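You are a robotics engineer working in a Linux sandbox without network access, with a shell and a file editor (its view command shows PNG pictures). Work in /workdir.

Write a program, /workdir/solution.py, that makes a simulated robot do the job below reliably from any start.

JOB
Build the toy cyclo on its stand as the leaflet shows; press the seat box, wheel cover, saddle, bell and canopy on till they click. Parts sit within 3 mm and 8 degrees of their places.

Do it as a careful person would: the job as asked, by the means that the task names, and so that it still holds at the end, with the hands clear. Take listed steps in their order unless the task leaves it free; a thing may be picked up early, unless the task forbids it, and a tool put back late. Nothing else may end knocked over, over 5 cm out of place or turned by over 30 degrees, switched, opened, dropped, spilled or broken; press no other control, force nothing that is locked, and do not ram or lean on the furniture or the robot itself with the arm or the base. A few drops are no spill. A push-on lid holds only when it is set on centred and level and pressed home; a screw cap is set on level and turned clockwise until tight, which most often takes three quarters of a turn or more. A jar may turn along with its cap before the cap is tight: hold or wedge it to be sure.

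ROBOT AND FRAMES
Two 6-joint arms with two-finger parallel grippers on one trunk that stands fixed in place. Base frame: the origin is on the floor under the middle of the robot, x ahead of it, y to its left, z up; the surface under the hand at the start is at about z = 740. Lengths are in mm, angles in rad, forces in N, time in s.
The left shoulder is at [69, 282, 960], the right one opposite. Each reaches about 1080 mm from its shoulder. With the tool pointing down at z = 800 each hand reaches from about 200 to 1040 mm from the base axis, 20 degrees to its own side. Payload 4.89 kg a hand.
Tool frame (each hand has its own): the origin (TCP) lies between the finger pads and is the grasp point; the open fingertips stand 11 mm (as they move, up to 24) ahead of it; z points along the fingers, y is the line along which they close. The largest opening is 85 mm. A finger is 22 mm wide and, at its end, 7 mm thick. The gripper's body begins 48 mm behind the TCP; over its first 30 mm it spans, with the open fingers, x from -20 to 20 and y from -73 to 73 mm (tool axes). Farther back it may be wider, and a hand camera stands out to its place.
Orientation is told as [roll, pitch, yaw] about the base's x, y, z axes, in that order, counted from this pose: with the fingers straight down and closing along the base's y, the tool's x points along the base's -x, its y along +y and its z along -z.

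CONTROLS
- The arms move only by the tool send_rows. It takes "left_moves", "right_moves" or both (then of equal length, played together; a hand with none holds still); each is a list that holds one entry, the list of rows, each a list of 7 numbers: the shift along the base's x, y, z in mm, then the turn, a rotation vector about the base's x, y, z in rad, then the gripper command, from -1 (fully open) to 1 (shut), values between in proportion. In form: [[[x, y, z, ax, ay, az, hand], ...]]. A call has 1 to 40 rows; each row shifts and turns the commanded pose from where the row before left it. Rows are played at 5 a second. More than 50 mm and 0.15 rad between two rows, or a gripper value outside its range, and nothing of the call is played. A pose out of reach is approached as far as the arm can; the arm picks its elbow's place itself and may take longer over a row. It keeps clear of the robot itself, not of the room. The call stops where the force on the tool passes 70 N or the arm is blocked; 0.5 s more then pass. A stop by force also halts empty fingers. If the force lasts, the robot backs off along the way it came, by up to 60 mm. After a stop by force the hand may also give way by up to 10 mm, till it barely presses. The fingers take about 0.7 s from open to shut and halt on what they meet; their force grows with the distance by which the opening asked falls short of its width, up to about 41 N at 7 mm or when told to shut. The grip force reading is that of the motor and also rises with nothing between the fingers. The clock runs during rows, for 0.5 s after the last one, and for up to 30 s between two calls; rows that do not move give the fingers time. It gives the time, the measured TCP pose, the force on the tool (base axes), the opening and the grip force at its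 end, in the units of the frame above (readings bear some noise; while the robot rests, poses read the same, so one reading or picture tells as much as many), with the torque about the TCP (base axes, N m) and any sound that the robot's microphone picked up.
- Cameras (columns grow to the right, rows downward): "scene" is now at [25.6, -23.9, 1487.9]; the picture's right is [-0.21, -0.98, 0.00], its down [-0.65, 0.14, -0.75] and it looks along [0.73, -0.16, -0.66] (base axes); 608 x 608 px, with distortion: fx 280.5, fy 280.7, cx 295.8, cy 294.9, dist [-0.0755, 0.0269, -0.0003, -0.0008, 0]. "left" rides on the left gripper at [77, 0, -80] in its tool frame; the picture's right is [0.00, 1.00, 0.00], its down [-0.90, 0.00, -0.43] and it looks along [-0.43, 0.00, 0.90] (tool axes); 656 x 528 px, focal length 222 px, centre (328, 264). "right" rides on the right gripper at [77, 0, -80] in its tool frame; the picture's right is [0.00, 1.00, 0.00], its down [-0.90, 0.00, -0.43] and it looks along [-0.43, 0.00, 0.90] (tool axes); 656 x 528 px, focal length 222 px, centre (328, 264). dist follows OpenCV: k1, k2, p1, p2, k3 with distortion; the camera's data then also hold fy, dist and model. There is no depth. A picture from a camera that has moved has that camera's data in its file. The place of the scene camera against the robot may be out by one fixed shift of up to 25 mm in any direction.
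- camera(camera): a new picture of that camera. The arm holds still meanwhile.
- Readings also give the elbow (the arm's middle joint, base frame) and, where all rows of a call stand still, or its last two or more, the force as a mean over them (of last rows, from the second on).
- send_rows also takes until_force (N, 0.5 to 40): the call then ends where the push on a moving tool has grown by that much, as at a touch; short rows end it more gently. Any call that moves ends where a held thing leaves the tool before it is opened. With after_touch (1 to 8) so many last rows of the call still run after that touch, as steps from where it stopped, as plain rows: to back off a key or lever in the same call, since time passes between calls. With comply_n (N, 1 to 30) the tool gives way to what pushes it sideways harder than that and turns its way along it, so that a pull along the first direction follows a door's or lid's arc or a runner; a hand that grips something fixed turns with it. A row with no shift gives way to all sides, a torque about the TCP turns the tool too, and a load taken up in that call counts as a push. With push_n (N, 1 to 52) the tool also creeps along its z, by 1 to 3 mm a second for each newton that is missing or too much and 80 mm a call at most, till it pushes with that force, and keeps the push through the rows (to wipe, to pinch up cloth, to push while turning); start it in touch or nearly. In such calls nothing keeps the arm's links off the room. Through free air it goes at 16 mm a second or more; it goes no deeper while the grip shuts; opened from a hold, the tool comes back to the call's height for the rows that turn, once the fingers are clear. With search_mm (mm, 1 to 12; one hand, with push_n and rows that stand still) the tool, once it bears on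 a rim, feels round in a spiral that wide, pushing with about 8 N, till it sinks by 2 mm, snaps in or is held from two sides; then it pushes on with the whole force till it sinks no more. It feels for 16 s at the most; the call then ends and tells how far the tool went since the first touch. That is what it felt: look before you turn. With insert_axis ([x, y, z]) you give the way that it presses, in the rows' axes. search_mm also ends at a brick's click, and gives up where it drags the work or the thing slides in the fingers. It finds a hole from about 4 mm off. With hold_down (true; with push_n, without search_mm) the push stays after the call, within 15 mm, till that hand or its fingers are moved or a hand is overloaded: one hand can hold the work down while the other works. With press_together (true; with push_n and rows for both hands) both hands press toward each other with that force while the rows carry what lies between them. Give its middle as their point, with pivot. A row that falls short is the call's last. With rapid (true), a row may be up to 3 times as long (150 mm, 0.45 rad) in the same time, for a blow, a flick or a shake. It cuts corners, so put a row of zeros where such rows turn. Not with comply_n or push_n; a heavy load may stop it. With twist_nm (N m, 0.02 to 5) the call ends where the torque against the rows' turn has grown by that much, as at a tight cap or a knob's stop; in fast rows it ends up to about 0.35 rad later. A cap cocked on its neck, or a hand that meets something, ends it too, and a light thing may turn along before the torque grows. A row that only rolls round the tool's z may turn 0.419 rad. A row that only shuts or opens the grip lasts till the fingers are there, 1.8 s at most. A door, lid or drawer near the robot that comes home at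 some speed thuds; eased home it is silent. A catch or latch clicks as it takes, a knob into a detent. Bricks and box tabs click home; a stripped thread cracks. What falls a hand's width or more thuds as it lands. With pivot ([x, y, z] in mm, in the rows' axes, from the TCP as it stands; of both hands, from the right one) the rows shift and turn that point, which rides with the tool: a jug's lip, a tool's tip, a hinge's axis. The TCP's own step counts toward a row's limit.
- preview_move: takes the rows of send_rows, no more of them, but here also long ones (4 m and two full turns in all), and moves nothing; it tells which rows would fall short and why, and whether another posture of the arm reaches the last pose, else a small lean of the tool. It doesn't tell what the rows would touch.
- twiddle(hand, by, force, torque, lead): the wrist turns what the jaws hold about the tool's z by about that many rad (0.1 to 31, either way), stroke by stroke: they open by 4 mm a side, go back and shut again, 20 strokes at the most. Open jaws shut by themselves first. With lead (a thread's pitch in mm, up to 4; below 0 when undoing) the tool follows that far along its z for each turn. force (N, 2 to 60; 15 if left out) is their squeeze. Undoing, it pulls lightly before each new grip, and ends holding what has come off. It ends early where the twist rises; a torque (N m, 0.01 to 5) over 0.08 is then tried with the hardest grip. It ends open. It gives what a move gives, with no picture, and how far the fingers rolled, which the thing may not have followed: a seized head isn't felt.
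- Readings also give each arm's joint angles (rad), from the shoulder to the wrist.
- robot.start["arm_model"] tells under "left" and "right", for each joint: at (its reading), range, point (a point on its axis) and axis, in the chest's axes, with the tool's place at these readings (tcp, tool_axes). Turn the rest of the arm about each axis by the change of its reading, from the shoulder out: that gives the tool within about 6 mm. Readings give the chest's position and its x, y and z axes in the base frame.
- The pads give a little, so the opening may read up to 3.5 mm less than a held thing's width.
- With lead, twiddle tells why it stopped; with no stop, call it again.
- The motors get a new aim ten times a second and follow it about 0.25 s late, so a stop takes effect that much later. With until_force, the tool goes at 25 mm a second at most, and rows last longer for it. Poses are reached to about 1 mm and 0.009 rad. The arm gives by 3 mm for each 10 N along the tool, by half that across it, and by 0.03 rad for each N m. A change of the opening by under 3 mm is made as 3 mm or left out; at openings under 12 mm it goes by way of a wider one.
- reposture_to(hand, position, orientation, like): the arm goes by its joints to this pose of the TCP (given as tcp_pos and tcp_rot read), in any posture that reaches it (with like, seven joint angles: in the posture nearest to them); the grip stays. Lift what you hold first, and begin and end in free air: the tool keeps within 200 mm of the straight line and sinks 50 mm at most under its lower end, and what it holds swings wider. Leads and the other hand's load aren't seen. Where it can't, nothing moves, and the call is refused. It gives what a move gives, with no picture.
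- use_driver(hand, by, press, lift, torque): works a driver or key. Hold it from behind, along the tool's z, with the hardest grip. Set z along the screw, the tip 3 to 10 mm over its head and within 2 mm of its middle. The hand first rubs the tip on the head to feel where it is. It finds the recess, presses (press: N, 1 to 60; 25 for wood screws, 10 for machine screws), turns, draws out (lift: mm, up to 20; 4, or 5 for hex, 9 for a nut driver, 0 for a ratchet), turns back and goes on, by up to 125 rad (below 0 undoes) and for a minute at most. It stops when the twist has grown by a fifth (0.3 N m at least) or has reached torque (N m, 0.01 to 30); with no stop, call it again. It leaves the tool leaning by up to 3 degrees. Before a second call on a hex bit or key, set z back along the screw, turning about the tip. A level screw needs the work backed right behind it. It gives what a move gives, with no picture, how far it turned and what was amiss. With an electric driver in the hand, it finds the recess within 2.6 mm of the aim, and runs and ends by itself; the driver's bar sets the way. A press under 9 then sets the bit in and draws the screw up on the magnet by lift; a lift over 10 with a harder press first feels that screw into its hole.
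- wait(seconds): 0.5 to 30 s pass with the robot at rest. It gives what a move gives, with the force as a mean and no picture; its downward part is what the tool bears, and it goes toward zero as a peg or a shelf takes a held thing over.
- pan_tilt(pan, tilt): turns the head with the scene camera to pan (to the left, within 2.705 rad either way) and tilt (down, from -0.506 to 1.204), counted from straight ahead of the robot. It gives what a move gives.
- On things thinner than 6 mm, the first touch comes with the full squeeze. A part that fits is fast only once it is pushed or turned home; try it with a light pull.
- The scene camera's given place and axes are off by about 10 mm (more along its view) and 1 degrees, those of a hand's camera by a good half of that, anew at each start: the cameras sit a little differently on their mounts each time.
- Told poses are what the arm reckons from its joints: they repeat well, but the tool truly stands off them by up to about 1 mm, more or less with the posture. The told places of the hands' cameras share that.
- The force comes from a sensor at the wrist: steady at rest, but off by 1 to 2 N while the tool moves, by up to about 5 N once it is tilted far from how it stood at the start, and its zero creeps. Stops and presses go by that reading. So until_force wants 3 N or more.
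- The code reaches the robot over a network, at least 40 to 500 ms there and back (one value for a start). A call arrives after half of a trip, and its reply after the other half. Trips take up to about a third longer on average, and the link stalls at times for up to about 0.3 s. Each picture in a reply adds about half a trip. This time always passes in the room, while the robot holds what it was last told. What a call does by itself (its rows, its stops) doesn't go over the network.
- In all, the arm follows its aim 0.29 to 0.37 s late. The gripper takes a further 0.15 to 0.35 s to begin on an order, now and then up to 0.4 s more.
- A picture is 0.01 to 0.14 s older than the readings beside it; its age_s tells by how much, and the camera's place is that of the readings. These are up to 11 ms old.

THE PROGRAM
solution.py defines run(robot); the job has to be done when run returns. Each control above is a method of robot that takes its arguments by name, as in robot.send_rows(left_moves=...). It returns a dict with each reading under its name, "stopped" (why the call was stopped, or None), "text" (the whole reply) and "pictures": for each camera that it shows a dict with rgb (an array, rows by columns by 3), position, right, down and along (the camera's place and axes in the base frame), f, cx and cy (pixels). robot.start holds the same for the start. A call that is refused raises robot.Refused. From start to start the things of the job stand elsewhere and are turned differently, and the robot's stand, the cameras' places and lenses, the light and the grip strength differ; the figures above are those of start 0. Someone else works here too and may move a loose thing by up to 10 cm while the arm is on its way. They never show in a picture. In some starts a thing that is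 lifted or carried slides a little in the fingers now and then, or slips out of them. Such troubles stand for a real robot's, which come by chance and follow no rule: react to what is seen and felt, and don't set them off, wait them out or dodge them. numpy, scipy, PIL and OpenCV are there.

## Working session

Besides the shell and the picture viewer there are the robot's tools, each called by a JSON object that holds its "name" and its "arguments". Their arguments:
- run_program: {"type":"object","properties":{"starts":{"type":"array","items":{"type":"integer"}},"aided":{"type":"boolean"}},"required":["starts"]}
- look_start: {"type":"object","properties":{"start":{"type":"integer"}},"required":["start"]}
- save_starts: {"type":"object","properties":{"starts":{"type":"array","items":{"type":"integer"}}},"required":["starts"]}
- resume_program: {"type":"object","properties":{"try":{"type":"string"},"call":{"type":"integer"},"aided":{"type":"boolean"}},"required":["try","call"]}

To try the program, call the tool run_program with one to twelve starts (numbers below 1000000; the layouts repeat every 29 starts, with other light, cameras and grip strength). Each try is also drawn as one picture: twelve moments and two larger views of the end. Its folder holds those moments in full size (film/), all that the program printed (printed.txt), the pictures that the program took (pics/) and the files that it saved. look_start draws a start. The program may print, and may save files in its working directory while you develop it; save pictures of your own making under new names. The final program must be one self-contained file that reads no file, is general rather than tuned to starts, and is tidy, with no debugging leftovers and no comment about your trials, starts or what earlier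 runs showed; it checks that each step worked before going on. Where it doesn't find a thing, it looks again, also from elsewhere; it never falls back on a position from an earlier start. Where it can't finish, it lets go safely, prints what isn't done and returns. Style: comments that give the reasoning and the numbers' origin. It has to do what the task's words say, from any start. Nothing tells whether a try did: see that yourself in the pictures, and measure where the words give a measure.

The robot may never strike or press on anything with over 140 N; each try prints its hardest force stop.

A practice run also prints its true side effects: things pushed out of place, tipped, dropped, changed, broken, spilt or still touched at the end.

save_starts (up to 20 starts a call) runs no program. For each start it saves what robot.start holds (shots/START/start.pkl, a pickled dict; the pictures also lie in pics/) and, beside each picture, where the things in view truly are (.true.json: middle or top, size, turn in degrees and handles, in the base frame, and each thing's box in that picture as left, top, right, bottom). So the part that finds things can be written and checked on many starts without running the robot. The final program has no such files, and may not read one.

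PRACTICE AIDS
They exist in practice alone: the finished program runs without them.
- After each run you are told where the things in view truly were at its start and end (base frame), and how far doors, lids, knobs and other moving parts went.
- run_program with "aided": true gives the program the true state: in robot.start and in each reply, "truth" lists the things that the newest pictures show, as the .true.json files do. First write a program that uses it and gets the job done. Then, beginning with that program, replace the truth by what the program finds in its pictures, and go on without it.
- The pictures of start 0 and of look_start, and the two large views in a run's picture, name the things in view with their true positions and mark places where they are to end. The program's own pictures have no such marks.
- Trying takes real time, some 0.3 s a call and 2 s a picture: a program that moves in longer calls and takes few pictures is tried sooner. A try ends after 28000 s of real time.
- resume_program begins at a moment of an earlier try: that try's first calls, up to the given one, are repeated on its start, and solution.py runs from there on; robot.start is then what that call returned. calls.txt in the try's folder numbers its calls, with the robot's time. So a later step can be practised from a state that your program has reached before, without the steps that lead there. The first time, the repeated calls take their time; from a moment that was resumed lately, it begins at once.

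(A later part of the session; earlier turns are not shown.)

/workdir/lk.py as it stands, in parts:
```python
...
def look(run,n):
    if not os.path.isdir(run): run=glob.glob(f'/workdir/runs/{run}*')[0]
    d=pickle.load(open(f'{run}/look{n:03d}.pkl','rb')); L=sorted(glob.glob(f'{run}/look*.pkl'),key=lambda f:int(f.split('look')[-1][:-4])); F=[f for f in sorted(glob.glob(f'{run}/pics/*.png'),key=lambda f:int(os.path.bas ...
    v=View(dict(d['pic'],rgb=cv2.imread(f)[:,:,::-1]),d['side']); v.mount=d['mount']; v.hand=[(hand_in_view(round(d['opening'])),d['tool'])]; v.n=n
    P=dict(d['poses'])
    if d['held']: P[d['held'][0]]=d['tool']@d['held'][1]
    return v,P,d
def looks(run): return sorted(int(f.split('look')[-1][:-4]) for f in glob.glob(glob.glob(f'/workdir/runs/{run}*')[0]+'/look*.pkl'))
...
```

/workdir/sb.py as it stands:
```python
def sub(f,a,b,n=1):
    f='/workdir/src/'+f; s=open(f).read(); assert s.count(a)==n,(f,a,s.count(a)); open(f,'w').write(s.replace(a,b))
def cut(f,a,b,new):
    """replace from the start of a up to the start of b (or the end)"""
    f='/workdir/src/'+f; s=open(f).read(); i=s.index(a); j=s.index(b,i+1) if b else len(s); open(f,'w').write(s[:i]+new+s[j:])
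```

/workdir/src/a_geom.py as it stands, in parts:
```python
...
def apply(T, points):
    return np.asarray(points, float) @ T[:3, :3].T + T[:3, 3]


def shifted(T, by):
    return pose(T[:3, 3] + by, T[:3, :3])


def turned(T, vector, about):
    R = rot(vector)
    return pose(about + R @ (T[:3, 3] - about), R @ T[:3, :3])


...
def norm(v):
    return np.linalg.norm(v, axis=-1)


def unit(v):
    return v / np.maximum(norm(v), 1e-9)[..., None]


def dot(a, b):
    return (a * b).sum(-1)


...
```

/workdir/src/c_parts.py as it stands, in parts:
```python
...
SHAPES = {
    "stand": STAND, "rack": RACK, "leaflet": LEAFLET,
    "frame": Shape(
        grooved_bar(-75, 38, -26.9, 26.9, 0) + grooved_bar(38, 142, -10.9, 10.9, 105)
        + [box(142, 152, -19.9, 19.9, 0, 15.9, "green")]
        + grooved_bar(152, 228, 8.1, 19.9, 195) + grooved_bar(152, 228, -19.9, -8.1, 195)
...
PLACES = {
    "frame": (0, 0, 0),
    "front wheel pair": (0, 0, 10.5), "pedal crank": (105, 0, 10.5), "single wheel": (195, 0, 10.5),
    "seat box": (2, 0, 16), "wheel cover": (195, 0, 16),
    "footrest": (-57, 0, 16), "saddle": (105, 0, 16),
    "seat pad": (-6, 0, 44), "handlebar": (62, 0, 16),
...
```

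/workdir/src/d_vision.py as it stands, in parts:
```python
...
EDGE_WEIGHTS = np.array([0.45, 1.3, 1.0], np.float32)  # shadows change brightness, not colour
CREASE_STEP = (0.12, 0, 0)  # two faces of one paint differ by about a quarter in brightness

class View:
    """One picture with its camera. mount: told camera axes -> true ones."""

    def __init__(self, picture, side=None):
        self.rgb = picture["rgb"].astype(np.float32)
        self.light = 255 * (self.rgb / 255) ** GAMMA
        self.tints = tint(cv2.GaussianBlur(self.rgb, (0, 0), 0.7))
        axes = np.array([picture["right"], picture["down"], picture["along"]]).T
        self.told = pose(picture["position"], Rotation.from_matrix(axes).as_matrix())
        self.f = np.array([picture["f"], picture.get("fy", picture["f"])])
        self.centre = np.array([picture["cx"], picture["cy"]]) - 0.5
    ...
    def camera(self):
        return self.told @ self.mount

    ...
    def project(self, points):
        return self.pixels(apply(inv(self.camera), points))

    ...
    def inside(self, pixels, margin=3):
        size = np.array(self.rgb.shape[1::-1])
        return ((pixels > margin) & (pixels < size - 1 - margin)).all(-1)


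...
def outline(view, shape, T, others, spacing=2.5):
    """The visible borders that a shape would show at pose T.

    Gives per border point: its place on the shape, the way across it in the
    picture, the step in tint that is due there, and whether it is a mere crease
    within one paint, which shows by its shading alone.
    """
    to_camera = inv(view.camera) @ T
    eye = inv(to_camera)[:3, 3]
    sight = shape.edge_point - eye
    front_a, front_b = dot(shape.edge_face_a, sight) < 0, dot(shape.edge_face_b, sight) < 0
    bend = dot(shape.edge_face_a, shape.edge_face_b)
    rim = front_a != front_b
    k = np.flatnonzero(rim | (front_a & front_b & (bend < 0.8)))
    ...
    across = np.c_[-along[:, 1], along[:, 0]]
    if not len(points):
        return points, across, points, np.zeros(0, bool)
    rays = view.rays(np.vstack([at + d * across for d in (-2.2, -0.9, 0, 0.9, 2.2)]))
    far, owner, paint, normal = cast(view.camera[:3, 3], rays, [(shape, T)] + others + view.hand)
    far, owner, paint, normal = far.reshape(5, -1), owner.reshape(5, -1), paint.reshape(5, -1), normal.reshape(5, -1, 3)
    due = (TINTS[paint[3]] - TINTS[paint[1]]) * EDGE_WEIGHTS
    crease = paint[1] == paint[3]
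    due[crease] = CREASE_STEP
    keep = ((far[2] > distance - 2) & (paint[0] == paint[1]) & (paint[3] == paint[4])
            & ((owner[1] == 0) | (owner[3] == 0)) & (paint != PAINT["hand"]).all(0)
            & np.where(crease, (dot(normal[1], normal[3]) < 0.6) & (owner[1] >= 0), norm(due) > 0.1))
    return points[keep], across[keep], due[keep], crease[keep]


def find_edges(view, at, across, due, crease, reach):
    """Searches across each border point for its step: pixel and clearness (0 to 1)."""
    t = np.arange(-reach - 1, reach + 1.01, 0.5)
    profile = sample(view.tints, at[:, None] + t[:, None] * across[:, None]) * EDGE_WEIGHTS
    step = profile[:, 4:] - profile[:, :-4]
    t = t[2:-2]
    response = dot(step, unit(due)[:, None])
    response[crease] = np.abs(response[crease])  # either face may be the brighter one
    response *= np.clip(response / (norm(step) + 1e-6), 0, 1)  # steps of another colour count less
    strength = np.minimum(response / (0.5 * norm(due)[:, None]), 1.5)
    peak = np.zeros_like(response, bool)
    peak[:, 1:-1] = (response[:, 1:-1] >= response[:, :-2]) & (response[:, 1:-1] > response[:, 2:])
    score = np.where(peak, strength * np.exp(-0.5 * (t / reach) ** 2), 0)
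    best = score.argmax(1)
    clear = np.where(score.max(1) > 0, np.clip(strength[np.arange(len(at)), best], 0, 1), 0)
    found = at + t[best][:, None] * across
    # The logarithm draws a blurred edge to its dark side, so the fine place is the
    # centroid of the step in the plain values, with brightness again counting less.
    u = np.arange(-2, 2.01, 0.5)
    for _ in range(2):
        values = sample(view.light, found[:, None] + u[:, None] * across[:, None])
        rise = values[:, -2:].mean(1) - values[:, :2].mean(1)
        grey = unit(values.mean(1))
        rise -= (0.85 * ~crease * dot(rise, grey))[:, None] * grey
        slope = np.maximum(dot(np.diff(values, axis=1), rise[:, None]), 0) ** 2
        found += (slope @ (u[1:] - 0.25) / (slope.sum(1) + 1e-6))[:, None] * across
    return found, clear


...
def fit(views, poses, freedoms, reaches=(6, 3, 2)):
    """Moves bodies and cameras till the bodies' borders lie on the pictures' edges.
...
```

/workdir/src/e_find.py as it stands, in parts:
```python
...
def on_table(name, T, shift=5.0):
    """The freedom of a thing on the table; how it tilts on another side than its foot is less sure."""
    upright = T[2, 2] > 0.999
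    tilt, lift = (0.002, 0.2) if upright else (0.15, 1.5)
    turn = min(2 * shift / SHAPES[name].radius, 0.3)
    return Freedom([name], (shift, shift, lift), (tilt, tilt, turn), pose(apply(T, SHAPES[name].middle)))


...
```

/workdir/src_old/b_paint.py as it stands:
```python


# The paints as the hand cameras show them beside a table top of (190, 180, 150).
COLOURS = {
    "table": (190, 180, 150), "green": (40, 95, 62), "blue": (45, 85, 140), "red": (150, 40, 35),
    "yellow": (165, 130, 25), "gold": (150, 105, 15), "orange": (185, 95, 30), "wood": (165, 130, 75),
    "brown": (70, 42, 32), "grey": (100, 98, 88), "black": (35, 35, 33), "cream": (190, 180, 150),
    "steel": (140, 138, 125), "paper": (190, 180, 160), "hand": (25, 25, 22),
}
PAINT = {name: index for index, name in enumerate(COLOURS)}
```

View /workdir/v/a.png

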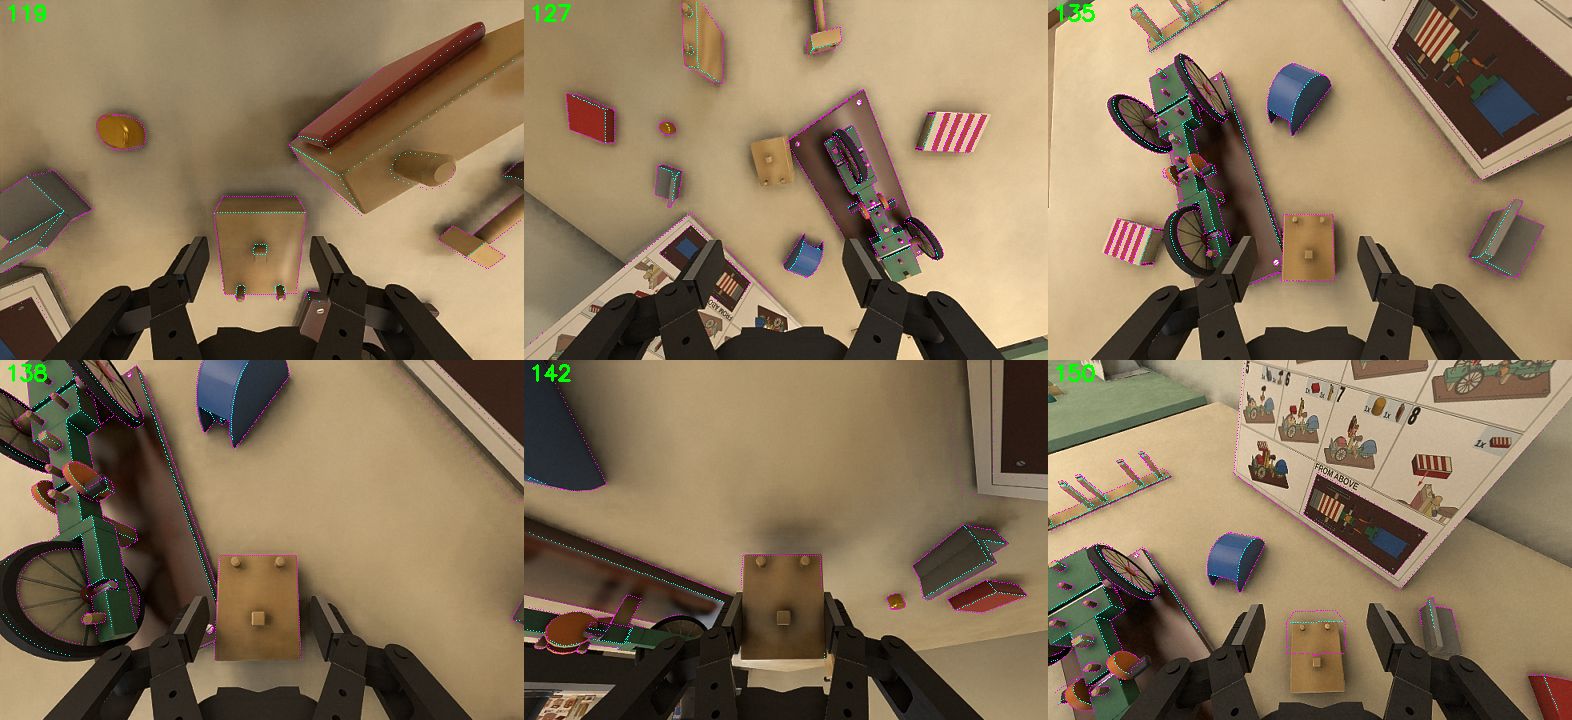

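```bash
cd /workdir && cp -r src src_v1 && python3 - <<'E'
from sb import *
sub('d_vision.py','''    Gives per border point: its place on the shape, the way across it in the
    picture, the step in tint that is due there, and whether it is a mere crease
    within one paint, which shows by its shading alone.''','''    Gives per border point: its place on the shape, the way across it in the
    picture (toward the farther side), the step in tint that is due there, and
    whether it is a mere crease within one paint, which shows by its shading alone.''')
sub('d_vision.py','''    due[crease] = CREASE_STEP
''','''    way = np.where(far[3] >= far[1], 1, -1)[:, None]
    across, due = way * across, way * due
    due[crease] = CREASE_STEP
''')
sub('d_vision.py','''    response = dot(step, unit(due)[:, None])
    response[crease] = np.abs(response[crease])  # either face may be the brighter one
    response *= np.clip(response / (norm(step) + 1e-6), 0, 1)  # steps of another colour count less
    strength = np.minimum(response / (0.5 * norm(due)[:, None]), 1.5)
''','''    response = 0
    for shade, trust in SHADES:
        shaded = due - np.outer(~crease, shade * EDGE_WEIGHTS[0] * X)
        along = dot(step, unit(shaded)[:, None])
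        along[crease] = np.abs(along[crease])  # either face may be the brighter one
        along *= np.clip(along / (norm(step) + 1e-6), 0, 1)  # steps of another colour count less
        response = np.maximum(response, trust * along / (0.5 * np.maximum(norm(shaded), CREASE_STEP[0])[:, None]))
    strength = np.minimum(response, 1.5)
''')
sub('d_vision.py','''

class View:''','''# What lies behind a border may be in the thing's shadow: its loss of log brightness, and the trust in that.
SHADES = ((0, 1), (0.35, 0.8), (0.7, 0.8))


class View:''')
E
cat > t12.py <<'E'
# support of true and displaced poses in recorded looks
from lk import *
import dev, collections
data=[]
for run in ('012_start32','012_start34'):
    for n in looks(run):
        v,P,d=look(run,n)
        if len(P)<16 or (run.endswith('32') and n>119) or n%3: continue
        for name in PLACES:
            if name in d['built'] or (d['held'] and d['held'][0]==name): continue
            if norm(P[name][:3,3]-v.camera[:3,3])<330 and v.inside(v.project(apply(P[name],SHAPES[name].middle)),20): data.append((v,P,name))
print(len(data))
for shades in (((0,1),),((0,1),(0.35,0.8),(0.7,0.8)),((0,1),(0.35,0.7),(0.7,0.6)),((0,1),(0.6,0.8))):
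    dev.SHADES=shades; res=collections.defaultdict(list); rng=np.random.default_rng(0)
    for v,P,name in data:
        out=[]
        for k in range(2):
            a=rng.uniform(0,6.28); T=shifted(turned(P[name],k*rng.normal()*0.3*Z,P[name][:3,3]),k*rng.uniform(12,30)*np.array((np.cos(a),np.sin(a),0)))
            s=fit([v],{**P,name:T},[on_table(name,T,2.5)],(6,4,2))[1][name]; out.append(s.share if s.borders>25 else np.nan)
        res[name].append(out)
    print(shades)
    for name,r in res.items():
        r=np.array(r); print(f'  {name:18s}{len(r):3d} true',np.nanpercentile(r[:,0],(0,10,50)),'wrong',np.nanpercentile(r[:,1],(50,90,100)))
E
python3 t12.py
```

```text
66
((0, 1),)
  wheel cover        12 true [0.49 0.61 0.79] wrong [0.02 0.12 0.21]
  canopy             18 true [0.84 0.85 0.89] wrong [0.36 0.6  0.63]
  front wheel pair    3 true [0.66 0.67 0.71] wrong [0.05 0.08 0.09]
  pedal crank         4 true [0.53 0.59 0.74] wrong [0.04 0.05 0.05]
  single wheel        7 true [0.48 0.52 0.76] wrong [0.04 0.11 0.11]
  saddle              4 true [0.39 0.4  0.43] wrong [0.09 0.13 0.14]
  seat box            2 true [0.46 0.51 0.72] wrong [0.29 0.44 0.48]
  frame               1 true [0.9 0.9 0.9] wrong [0.04 0.04 0.04]
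  footrest            4 true [0.65 0.67 0.74] wrong [0.03 0.04 0.05]
  seat pad            6 true [0.85 0.87 0.91] wrong [0.02 0.2  0.22]
  backrest            3 true [0.47 0.49 0.6 ] wrong [0.06 0.06 0.07]
  bell                2 true [0.7  0.71 0.74] wrong [0.04 0.07 0.08]
((0, 1), (0.35, 0.8), (0.7, 0.8))
  wheel cover        12 true [0.51 0.64 0.79] wrong [0.03 0.12 0.21]
  canopy             18 true [0.84 0.85 0.89] wrong [0.36 0.6  0.63]
  front wheel pair    3 true [0.68 0.69 0.75] wrong [0.06 0.09 0.1 ]
  pedal crank         4 true [0.52 0.57 0.72] wrong [0.04 0.08 0.09]
  single wheel        7 true [0.47 0.51 0.77] wrong [0.06 0.09 0.12]
  saddle              4 true [0.53 0.55 0.61] wrong [0.09 0.13 0.14]
  seat box            2 true [0.5  0.55 0.73] wrong [0.29 0.44 0.48]
  frame               1 true [0.9 0.9 0.9] wrong [0.04 0.04 0.04]
  footrest            4 true [0.74 0.74 0.78] wrong [0.05 0.22 0.3 ]
  seat pad            6 true [0.85 0.87 0.91] wrong [0.02 0.2  0.22]
  backrest            3 true [0.47 0.51 0.65] wrong [0.06 0.06 0.06]
  bell                2 true [0.7  0.71 0.74] wrong [0.04 0.07 0.08]
((0, 1), (0.35, 0.7), (0.7, 0.6))
  wheel cover        12 true [0.49 0.62 0.79] wrong [0.03 0.12 0.21]
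  canopy             18 true [0.84 0.85 0.89] wrong [0.36 0.6  0.63]
  front wheel pair    3 true [0.68 0.69 0.73] wrong [0.06 0.09 0.1 ]
  pedal crank         4 true [0.54 0.59 0.74] wrong [0.04 0.08 0.09]
  single wheel        7 true [0.5  0.5  0.77] wrong [0.06 0.08 0.11]
  saddle              4 true [0.49 0.5  0.55] wrong [0.09 0.13 0.14]
  seat box            2 true [0.49 0.54 0.73] wrong [0.29 0.44 0.48]
  frame               1 true [0.9 0.9 0.9] wrong [0.04 0.04 0.04]
  footrest            4 true [0.71 0.71 0.76] wrong [0.04 0.21 0.28]
  seat pad            6 true [0.85 0.87 0.91] wrong [0.02 0.2  0.22]
  backrest            3 true [0.47 0.5  0.62] wrong [0.06 0.07 0.07]
  bell                2 true [0.7  0.71 0.74] wrong [0.04 0.07 0.08]
((0, 1), (0.6, 0.8))
  wheel cover        12 true [0.5  0.63 0.79] wrong [0.03 0.12 0.21]
  canopy             18 true [0.84 0.85 0.89] wrong [0.36 0.6  0.63]
  front wheel pair    3 true [0.68 0.69 0.74] wrong [0.07 0.09 0.09]
  pedal crank         4 true [0.52 0.58 0.73] wrong [0.04 0.08 0.09]
  single wheel        7 true [0.46 0.5  0.77] wrong [0.05 0.1  0.13]
  saddle              4 true [0.51 0.53 0.6 ] wrong [0.09 0.13 0.14]
  seat box            2 true [0.5  0.54 0.73] wrong [0.29 0.44 0.48]
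  frame               1 true [0.9 0.9 0.9] wrong [0.04 0.04 0.04]
  footrest            4 true [0.67 0.68 0.74] wrong [0.05 0.22 0.29]
  seat pad            6 true [0.85 0.87 0.91] wrong [0.02 0.2  0.22]
  backrest            3 true [0.47 0.51 0.66] wrong [0.06 0.07 0.07]
  bell                2 true [0.7  0.71 0.74] wrong [0.04 0.07 0.08]
```

```bash
cd /workdir && ls && wc -l src/*.py && cat mk.sh && cat src/a_geom.py src/b_paint.py src/c_parts.py
```

```text
ba.py
ba2.py
ba3.py
chk.py
col.py
colours.pkl
dev.py
e1.py
e2.py
ex.py
fit8.pkl
lib0.py
lib1.py
lk.py
lp.py
lv.py
mk.sh
models.py
mont.py
o1.txt
o2.txt
p1.py
p2.py
p3.py
p4.py
p5.py
pics
poses29.pkl
poses32.pkl
poses34.pkl
poses36.pkl
poses37.pkl
poses51.pkl
r1.py
r2.py
r3.py
r4.py
r5.py
res.py
runs
sb.py
shots
solution.py
src
src_old
src_v1
st.pkl
st2.pkl
start0
sv.py
sv2.py
t1.py
t10.py
t11.py
t12.py
t2.py
t3.py
t4.py
t5.py
t6.py
t7.py
t8.py
t9.py
tab.py
v
  210 src/a_geom.py
   14 src/b_paint.py
  135 src/c_parts.py
  228 src/d_vision.py
  201 src/e_find.py
  161 src/f_arm.py
  196 src/g_plan.py
  438 src/h_job.py
   68 src/z_dev.py
 1651 total
#!/bin/sh
cd /workdir; if [ "$1" = final ]; then cat src/[a-y]_*.py > solution.py; else cat src/[a-z]_*.py > solution.py; fi; python3 -c "import ast;ast.parse(open('solution.py').read())"; wc -l solution.py
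import functools
import itertools
from typing import NamedTuple

import cv2
import numpy as np
from scipy.spatial import ConvexHull, cKDTree
from scipy.spatial.transform import Rotation

# ----------------------------------------------------------------------------
# Poses: 4 x 4 matrices, mm and rad
# ----------------------------------------------------------------------------

X, Y, Z = np.eye(3)
TOOL_DOWN = np.diag([-1.0, 1.0, -1.0])  # the tool's axes at roll = pitch = yaw = 0
DEG = np.pi / 180


def rot(vector):
    return cv2.Rodrigues(np.asarray(vector, float))[0]


def rotvec(matrix):
    return Rotation.from_matrix(matrix[:3, :3]).as_rotvec()


def pose(position=(0, 0, 0), axes=np.eye(3)):
    T = np.eye(4)
    T[:3, :3], T[:3, 3] = axes, position
    return T


def inv(T):
    return pose(-T[:3, :3].T @ T[:3, 3], T[:3, :3].T)


def apply(T, points):
    return np.asarray(points, float) @ T[:3, :3].T + T[:3, 3]


def shifted(T, by):
    return pose(T[:3, 3] + by, T[:3, :3])


def turned(T, vector, about):
    R = rot(vector)
    return pose(about + R @ (T[:3, 3] - about), R @ T[:3, :3])


def between(A, B, share):
    turn = rotvec(B[:3, :3] @ A[:3, :3].T)
    return pose(A[:3, 3] + share * (B[:3, 3] - A[:3, 3]), rot(share * turn) @ A[:3, :3])


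def gap(A, B):
    """Distance and angle between two poses."""
    return norm(A[:3, 3] - B[:3, 3]), norm(rotvec(A[:3, :3] @ B[:3, :3].T))


def norm(v):
    return np.linalg.norm(v, axis=-1)


def unit(v):
    return v / np.maximum(norm(v), 1e-9)[..., None]


def dot(a, b):
    return (a * b).sum(-1)


# ----------------------------------------------------------------------------
# Shapes: unions of convex solids
# ----------------------------------------------------------------------------

class Solid:
    """The convex body between two polygons with equally many corners."""

    def __init__(self, ring_a, ring_b, paint, bevel=0.5):
        a, b = np.array(ring_a, float), np.array(ring_b, float)
        n = len(a)
        self.corners = np.vstack([a, b])
        self.middle = self.corners.mean(0)
        self.low, self.high = self.corners.min(0), self.corners.max(0)
        self.paint, self.bevel = paint, bevel
        i = np.arange(n)
        j = (i + 1) % n
        caps = [np.cross(r - r.mean(0), r[j] - r.mean(0)).sum(0) for r in (a, b)]
        normals = unit(np.vstack([np.cross(b[j] - a[i], b[i] - a[j]), caps]))
        on_face = np.vstack([a, a[:1], b[:1]])
        self.normals = normals * np.sign(dot(normals, on_face - self.middle))[:, None]
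        self.offsets = dot(self.normals, on_face)
        self.faces = [[k, m, n + m, n + k] for k, m in zip(i, j)] + [list(i), list(n + i)]
        # Each edge: its two corners and its two faces.
        self.edges = np.vstack([np.c_[i, j, i, 0 * i + n], np.c_[n + i, n + j, i, 0 * i + n + 1],
                                np.c_[j, n + j, i, j]])

    def depth(self, points):
        """About the distance of points from the solid; below 0 inside."""
        return (points @ self.normals.T - self.offsets).max(1)


def prism(outline, axis, start, end, paint, bevel=0.5):
    """An outline, given in the two other axes, drawn out along axis 0, 1 or 2."""
    outline = np.array(outline, float)
    return Solid(np.insert(outline, axis, start, 1), np.insert(outline, axis, end, 1), paint, bevel)


def box(x0, x1, y0, y1, z0, z1, paint, bevel=0.5):
    return prism([(x0, y0), (x1, y0), (x1, y1), (x0, y1)], 2, z0, z1, paint, bevel)


def circle(u, v, radius, sides):
    angle = (np.arange(sides) + 0.5) * 2 * np.pi / sides
    return np.c_[u + radius * np.cos(angle), v + radius * np.sin(angle)]


def rod(axis, u, v, radius, start, end, paint, bevel=0.4, sides=16):
    return prism(circle(u, v, radius, sides), axis, start, end, paint, bevel)


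class Shape:
    """Solids with sample points along their edges and over their skin."""

    def __init__(self, solids, step=1.5):
        self.solids = solids
        self.corners = np.vstack([s.corners for s in solids])
        self.low, self.high = self.corners.min(0), self.corners.max(0)
        self.middle = (self.low + self.high) / 2
        self.radius = norm(self.corners - self.middle).max()
        self.lows = np.array([s.low for s in solids])
        self.highs = np.array([s.high for s in solids])
        self._sample_edges(step)
        self._sample_skin(2 * step)
        self.points = np.vstack([self.skin, self.edge_point[::2]])

    def depth(self, points):
        return np.min([s.depth(points) for s in self.solids], axis=0)

    def _sample_edges(self, step):
        rows, first = [], 0
        for s in self.solids:
            length = norm(s.corners[s.edges[:, 0]] - s.corners[s.edges[:, 1]])
            for (a, b, f, g), size in zip(s.edges, length):
                count = max(1, round(size / step))
                rows += [(first + a, first + b, (k + 0.5) / count, size / count, s.bevel,
                          *s.normals[f], *s.normals[g]) for k in range(count)]
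            first += len(s.corners)
        rows = np.array(rows)
        a, b = self.corners[rows[:, 0].astype(int)], self.corners[rows[:, 1].astype(int)]
        points = a + rows[:, 2:3] * (b - a)
        keep = self.depth(points) > -0.05
        rows = rows[keep]
        self.edge_point, self.edge_way = points[keep], unit(b - a)[keep]
        self.edge_length, self.edge_bevel = rows[:, 3], rows[:, 4]
        self.edge_face_a, self.edge_face_b = rows[:, 5:8], rows[:, 8:11]

    def _sample_skin(self, step):
        """Points spread evenly by area, without those buried in another solid."""
        rows = []
        for s in self.solids:
            face, tri = zip(*[(k, (f[0], f[m], f[m + 1]))
                              for k, f in enumerate(s.faces) for m in range(1, len(f) - 1)])
            a, b, c = s.corners[np.array(tri).T]
            area = np.cumsum(norm(np.cross(b - a, c - a)) / 2)
            count = max(6, round(area[-1] / step ** 2))
            k = np.arange(count) + 0.5
            pick = np.searchsorted(area, k / count * area[-1])
            u, v = k * 0.754878 % 1, k * 0.569840 % 1  # the R2 low-discrepancy sequence
            u, v = np.where(u + v > 1, 1 - u, u), np.where(u + v > 1, 1 - v, v)
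            points = a[pick] + u[:, None] * (b - a)[pick] + v[:, None] * (c - a)[pick]
            rows.append(np.c_[points, s.normals[np.array(face)[pick]],
                              np.full(count, area[-1] / count), np.full(count, PAINT[s.paint])])
        rows = np.vstack(rows)
        rows = rows[self.depth(rows[:, :3] + 0.05 * rows[:, 3:6]) > 0]
        self.skin, self.skin_normal = rows[:, :3], rows[:, 3:6]
        self.skin_area, self.skin_paint = rows[:, 6], rows[:, 7].astype(int)


def cast(eye, rays, bodies):
    """The first hit of unit rays on (shape, pose) bodies: distance, body, paint and normal."""
    count = len(rays)
    far, owner = np.full(count, np.inf), np.full(count, -1)
    paint, normal = np.full(count, PAINT["table"]), np.zeros((count, 3))
    for index, (shape, T) in enumerate(bodies):
        origin = apply(inv(T), eye)
        to_middle = shape.middle - origin
        local = rays @ T[:3, :3]
        near = np.flatnonzero(to_middle @ to_middle - (local @ to_middle) ** 2 < shape.radius ** 2)
        if not len(near):
            continue
        local = np.where(np.abs(local[near]) < 1e-9, 1e-9, local[near])
        enter, leave = np.full((len(shape.solids), len(near)), 0.0), np.inf
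        for axis in range(3):  # the solids' bounding boxes sort out most rays
            t0 = np.outer(shape.lows[:, axis] - origin[axis], 1 / local[:, axis])
            t1 = np.outer(shape.highs[:, axis] - origin[axis], 1 / local[:, axis])
            enter, leave = np.maximum(enter, np.minimum(t0, t1)), np.minimum(leave, np.maximum(t0, t1))
        for s, through in zip(shape.solids, enter <= leave):
            k = np.flatnonzero(through)
            if not len(k):
                continue
            slope = local[k] @ s.normals.T
            t = (s.offsets - s.normals @ origin) / np.where(np.abs(slope) < 1e-9, 1e-9, slope)
            entries = np.where(slope <= -1e-9, t, -np.inf)
            face, t_in = entries.argmax(1), entries.max(1)
            hit = (t_in > 0) & (t_in <= np.where(slope > -1e-9, t, np.inf).min(1)) & (t_in < far[near[k]])
            k = near[k[hit]]
            far[k], owner[k], paint[k] = t_in[hit], index, PAINT[s.paint]
            normal[k] = s.normals[face[hit]] @ T[:3, :3].T
    return far, owner, paint, normal


# How each paint differs from the table top in a picture: in log brightness, log red/green
# and log green/blue (medians over the kit), and how far gloss spreads it toward plain grey.
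PAINTS = {
    "table": (-0.08, 0.0, 0.0, 0.03), "green": (-0.73, -0.5, 0.09, 0.16), "blue": (-0.53, -0.38, -0.53, 0.13),
    "red": (-0.65, 0.7, -0.05, 0.24), "yellow": (-0.53, 0.15, 0.85, 0.18), "gold": (-0.69, 0.21, 0.74, 0.25),
    "orange": (-0.64, 0.45, 0.51, 0.14), "wood": (-0.41, 0.11, 0.2, 0.06), "brown": (-1.0, 0.17, -0.06, 0.11),
    "grey": (-0.5, -0.04, -0.12, 0.04), "black": (-1.3, -0.03, -0.12, 0.05), "cream": (-0.05, 0.0, 0.0, 0.03),
    "steel": (-0.45, -0.02, -0.08, 0.04), "paper": (0.15, -0.03, -0.12, 0.04), "hand": (-1.3, -0.03, -0.12, 0.05),
    "spokes": (-0.3, 0.0, 0.0, 0.03),
}
PAINT = {name: index for index, name in enumerate(PAINTS)}
TINTS, GLOSS = np.split(np.array(list(PAINTS.values())), [3], axis=1)


# ----------------------------------------------------------------------------
# The kit, as measured on the parts. Every part is drawn as it sits on the
# cyclo: x toward the rear, z up, its underside (or its axle) at z = 0.
# ----------------------------------------------------------------------------

TABLE_Z = 740.0
PEG_HEIGHT = 10.0


def peg(x, y, z, radius=3.0):
    shaft, tip = circle(x, y, radius, 16), circle(x, y, radius - 1.2, 16)
    return [prism(shaft, 2, z, z + 7.9, "wood", 0),
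            Solid(np.insert(shaft, 2, z + 7.9, 1), np.insert(tip, 2, z + 9.4, 1), "wood", 0)]


def square_peg(x, z):
    return [box(x - 3.8, x + 3.8, -3.8, 3.8, z, z + PEG_HEIGHT, "wood", 0.8)]


def grooved_bar(x0, x1, y0, y1, groove):
    return [box(x0, groove - 3.7, y0, y1, 0, 15.9, "green"),
            box(groove - 3.7, groove + 3.7, y0, y1, 0, 7.6, "green"),
            box(groove + 3.7, x1, y0, y1, 0, 15.9, "green")]


def wheel(y):
    return [rod(1, 0, 0, 39.9, y - 4.6, y + 4.6, "black", 1.5, 48),
            rod(1, 0, 0, 33.5, y - 4.65, y + 4.65, "spokes", 0, 32),
            rod(1, 0, 0, 6.5, y - 6, y + 6, "red")]


def arch(radius, start, corners):
    """The wheel cover's outline; its centre lies 5 mm below the cover's foot."""
    angle = np.linspace(start, np.pi - start, corners)
    return np.c_[radius * np.cos(angle), radius * np.sin(angle) - 5]


def mirrored(half):
    return half + [(x, -y) for x, y in half[::-1]]


def bell_ring(radius, z):
    return np.insert(circle(0, 0, radius, 24), 2, z, 1)


def leaflet_panel(y0, y1, up0, up1, lift, paint):
    """A patch of the leaflet, which leans back by 30.4 degrees from its lower edge."""
    lean = pose(axes=rot(-30.4 * DEG * Y))
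    corners = box(-3 if lift == 0 else 0, lift, y0, y1, up0, up1, paint).corners
    return Solid(apply(lean, corners[:4]), apply(lean, corners[4:]), paint, 0)


STAND = Shape(
    [box(-49.3, 294.4, -64.3, 64.3, 0, 12, "brown", 1.5), box(-6.6, 6.6, -21.8, 21.8, 12, 43.8, "wood", 0.8),
     box(165.3, 178.7, -8.7, 8.7, 12, 43.8, "wood", 0.8)] + peg(0, 0, 43.8, 4.7) + peg(172, 0, 43.8)
    + [rod(2, x, y, 3.5, 12, 12.8, "steel") for x in (-38, 283) for y in (-52, 52)], step=2.0)
RACK = Shape(
    [box(-20, 20, -115, 145, 0, 3.8, "wood")]
    + [box(x0, x1, y - half, y + half, z0, z1, "wood")
       for y, half in ((-85, 9), (-13, 4), (13, 4), (84, 5), (126, 5))
       for x0, x1, z0, z1 in ((-12, 12, 3.8, 42.6), (-12, -3.7, 42.6, 49.6), (3.7, 12, 42.6, 49.6))], step=2.0)
LEAFLET = Shape([leaflet_panel(-210, 210, 3, 303, 0, "paper"),
                 leaflet_panel(10, 193, 19, 88, 0.2, "brown")], step=5.0)

SHAPES = {
    "stand": STAND, "rack": RACK, "leaflet": LEAFLET,
    "frame": Shape(
        grooved_bar(-75, 38, -26.9, 26.9, 0) + grooved_bar(38, 142, -10.9, 10.9, 105)
        + [box(142, 152, -19.9, 19.9, 0, 15.9, "green")]
        + grooved_bar(152, 228, 8.1, 19.9, 195) + grooved_bar(152, 228, -19.9, -8.1, 195)
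        + square_peg(-57, 15.9) + square_peg(62, 15.9)
        + [s for x, y in ((-20, 0), (24, 14), (24, -14), (93, 0), (117, 0), (175, -14), (215, 14))
           for s in peg(x, y, 15.9)]),
    "single wheel": Shape(wheel(0) + [rod(1, 0, 0, 2.9, -20, 20, "steel")]),
    "pedal crank": Shape(
        [rod(1, 0, 0, 13.9, 12, 18, "orange", 0.5, 32), rod(1, 0, 0, 13.9, -18, -12, "orange", 0.5, 32),
         rod(1, 0, 0, 2.9, -12, 12, "steel"),
         box(8.2, 19.8, 18, 33.8, -2.7, 2.7, "black", 1), box(-19.8, -8.2, -33.8, -18, -2.7, 2.7, "black", 1)]),
    "front wheel pair": Shape(
        wheel(50) + wheel(-50) + [rod(1, 0, 0, 2.9, -28.5, 28.5, "steel"),
                                  rod(1, 0, 0, 5.9, 28.5, 44, "wood"), rod(1, 0, 0, 5.9, -44, -28.5, "wood")]),
    "wheel cover": Shape(
        [prism(arch(47.25, 0.106, 21), 1, 20.7, 23.4, "blue", 0),
         prism(arch(47.25, 0.106, 21), 1, -23.4, -20.7, "blue", 0),
         prism(arch(47.5, 0.59, 17), 1, -20.7, 20.7, "blue", 0),
         box(-30, 30, 7.5, 20.7, 0, 21.4, "blue"), box(-30, 30, -20.7, -7.5, 0, 21.4, "blue")]),
    "seat box": Shape([box(-33.8, 33.8, -26.8, 26.8, 0, 27.8, "wood")] + square_peg(-8, 27.8)
                      + peg(27, 14, 27.8) + peg(27, -14, 27.8)),
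    "footrest": Shape([box(-15.9, 15.9, -26.8, 26.8, 0, 15.9, "grey"),
                       prism([(-15.8, 15.9), (-9.1, 15.9), (-19.4, 40.3), (-23.8, 37.5)], 1, -26.8, 26.8, "grey")]),
    "saddle": Shape([box(-18.9, 18.9, -9.9, 9.9, 0, 13.8, "wood"), rod(2, 0, 0, 5, 13.8, 56.3, "wood", 0),
                     prism(mirrored([(-23.8, 5.2), (8.7, 14.6), (15.4, 13.9), (19.4, 8.8)]),
                           2, 56.3, 67.5, "brown", 1.5)]),
    "seat pad": Shape([box(-24.8, 24.8, -24.8, 24.8, 0, 16.9, "red", 1.5)]),
    "handlebar": Shape([box(-9.9, 9.9, -9.9, 9.9, 0, 79.9, "yellow", 1), rod(1, 0, 72, 4, -24, 24, "steel"),
                        rod(1, 0, 72, 5, 24, 42, "black"), rod(1, 0, 72, 5, -42, -24, "black")] + peg(0, 0, 79.9)),
    "bell": Shape([Solid(bell_ring(*a), bell_ring(*b), "gold", 0) for a, b in
                   itertools.pairwise([(9, 0), (9, 11.5), (8, 14.6), (4.5, 16.4)])], step=1.0),
    "backrest": Shape([box(-6.9, 6.9, -26.9, 26.9, 0, 79.8, "wood"), box(-11.8, -6.9, -22.7, 22.7, 22.3, 65, "red", 1.5)]
                      + peg(0, 14, 79.8) + peg(0, -14, 79.8)),
    "canopy": Shape(
        [box(-41, 41, -27, 27, 16.3, 19, "cream"), box(-41, 41, 23.9, 26.9, 0, 16.3, "red"),
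         box(-41, 41, -26.9, -23.9, 0, 16.3, "red"), box(-41, -38, -23.9, 23.9, 0, 16.3, "red"),
         box(27, 41, -23.9, 23.9, 0, 16.3, "cream")]
        + [box(x - 4, x + 4, -26, 26, 19, 19.1, "red", 0) for x in (-30, -12, 6, 24)]),
}

# Where the turning parts hang in their rack, each turned by 15 degrees about its axle.
IN_RACK = {name: pose((0, y, 45.7), rot(-15 * DEG * Y))
           for name, y in (("single wheel", 0), ("pedal crank", -85), ("front wheel pair", 105))}
SHAPES["loaded rack"] = Shape(RACK.solids + [Solid(*np.split(apply(T, s.corners), 2), s.paint, s.bevel)
                                             for name, T in IN_RACK.items() for s in SHAPES[name].solids], step=2.0)

# The turns that leave a part as it looks: so many about z; the wheels also about their axles.
SAME_AFTER = {name: [pose(axes=rot(2 * np.pi * k / count * Z)) for k in range(count)] for name, count in
              (dict.fromkeys(SHAPES, 1) | dict.fromkeys(["wheel cover", "handlebar", *IN_RACK], 2)
               | {"seat pad": 4, "bell": 12}).items()}

# The leaflet's steps in order, with each part's place on the cyclo (origin: the frame's
# underside below the front axle). Within a step the leaflet leaves the order free.
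PLACES = {
    "frame": (0, 0, 0),
    "front wheel pair": (0, 0, 10.5), "pedal crank": (105, 0, 10.5), "single wheel": (195, 0, 10.5),
    "seat box": (2, 0, 16), "wheel cover": (195, 0, 16),
    "footrest": (-57, 0, 16), "saddle": (105, 0, 16),
    "seat pad": (-6, 0, 44), "handlebar": (62, 0, 16),
    "bell": (62, 0, 96), "backrest": (29, 0, 44),
    "canopy": (-5, 0, 124),
}
CYCLO_ON_STAND = np.array([40, 0, 44])
# The parts that click, each with the point of its top that lies over its pegs.
CLICKING = {"seat box": (9.5, 0, 27.8), "wheel cover": (0, 0, 42.5), "saddle": (0, 0, 67.5),
            "bell": (0, 0, 16.4), "canopy": (34, 0, 19)}
```

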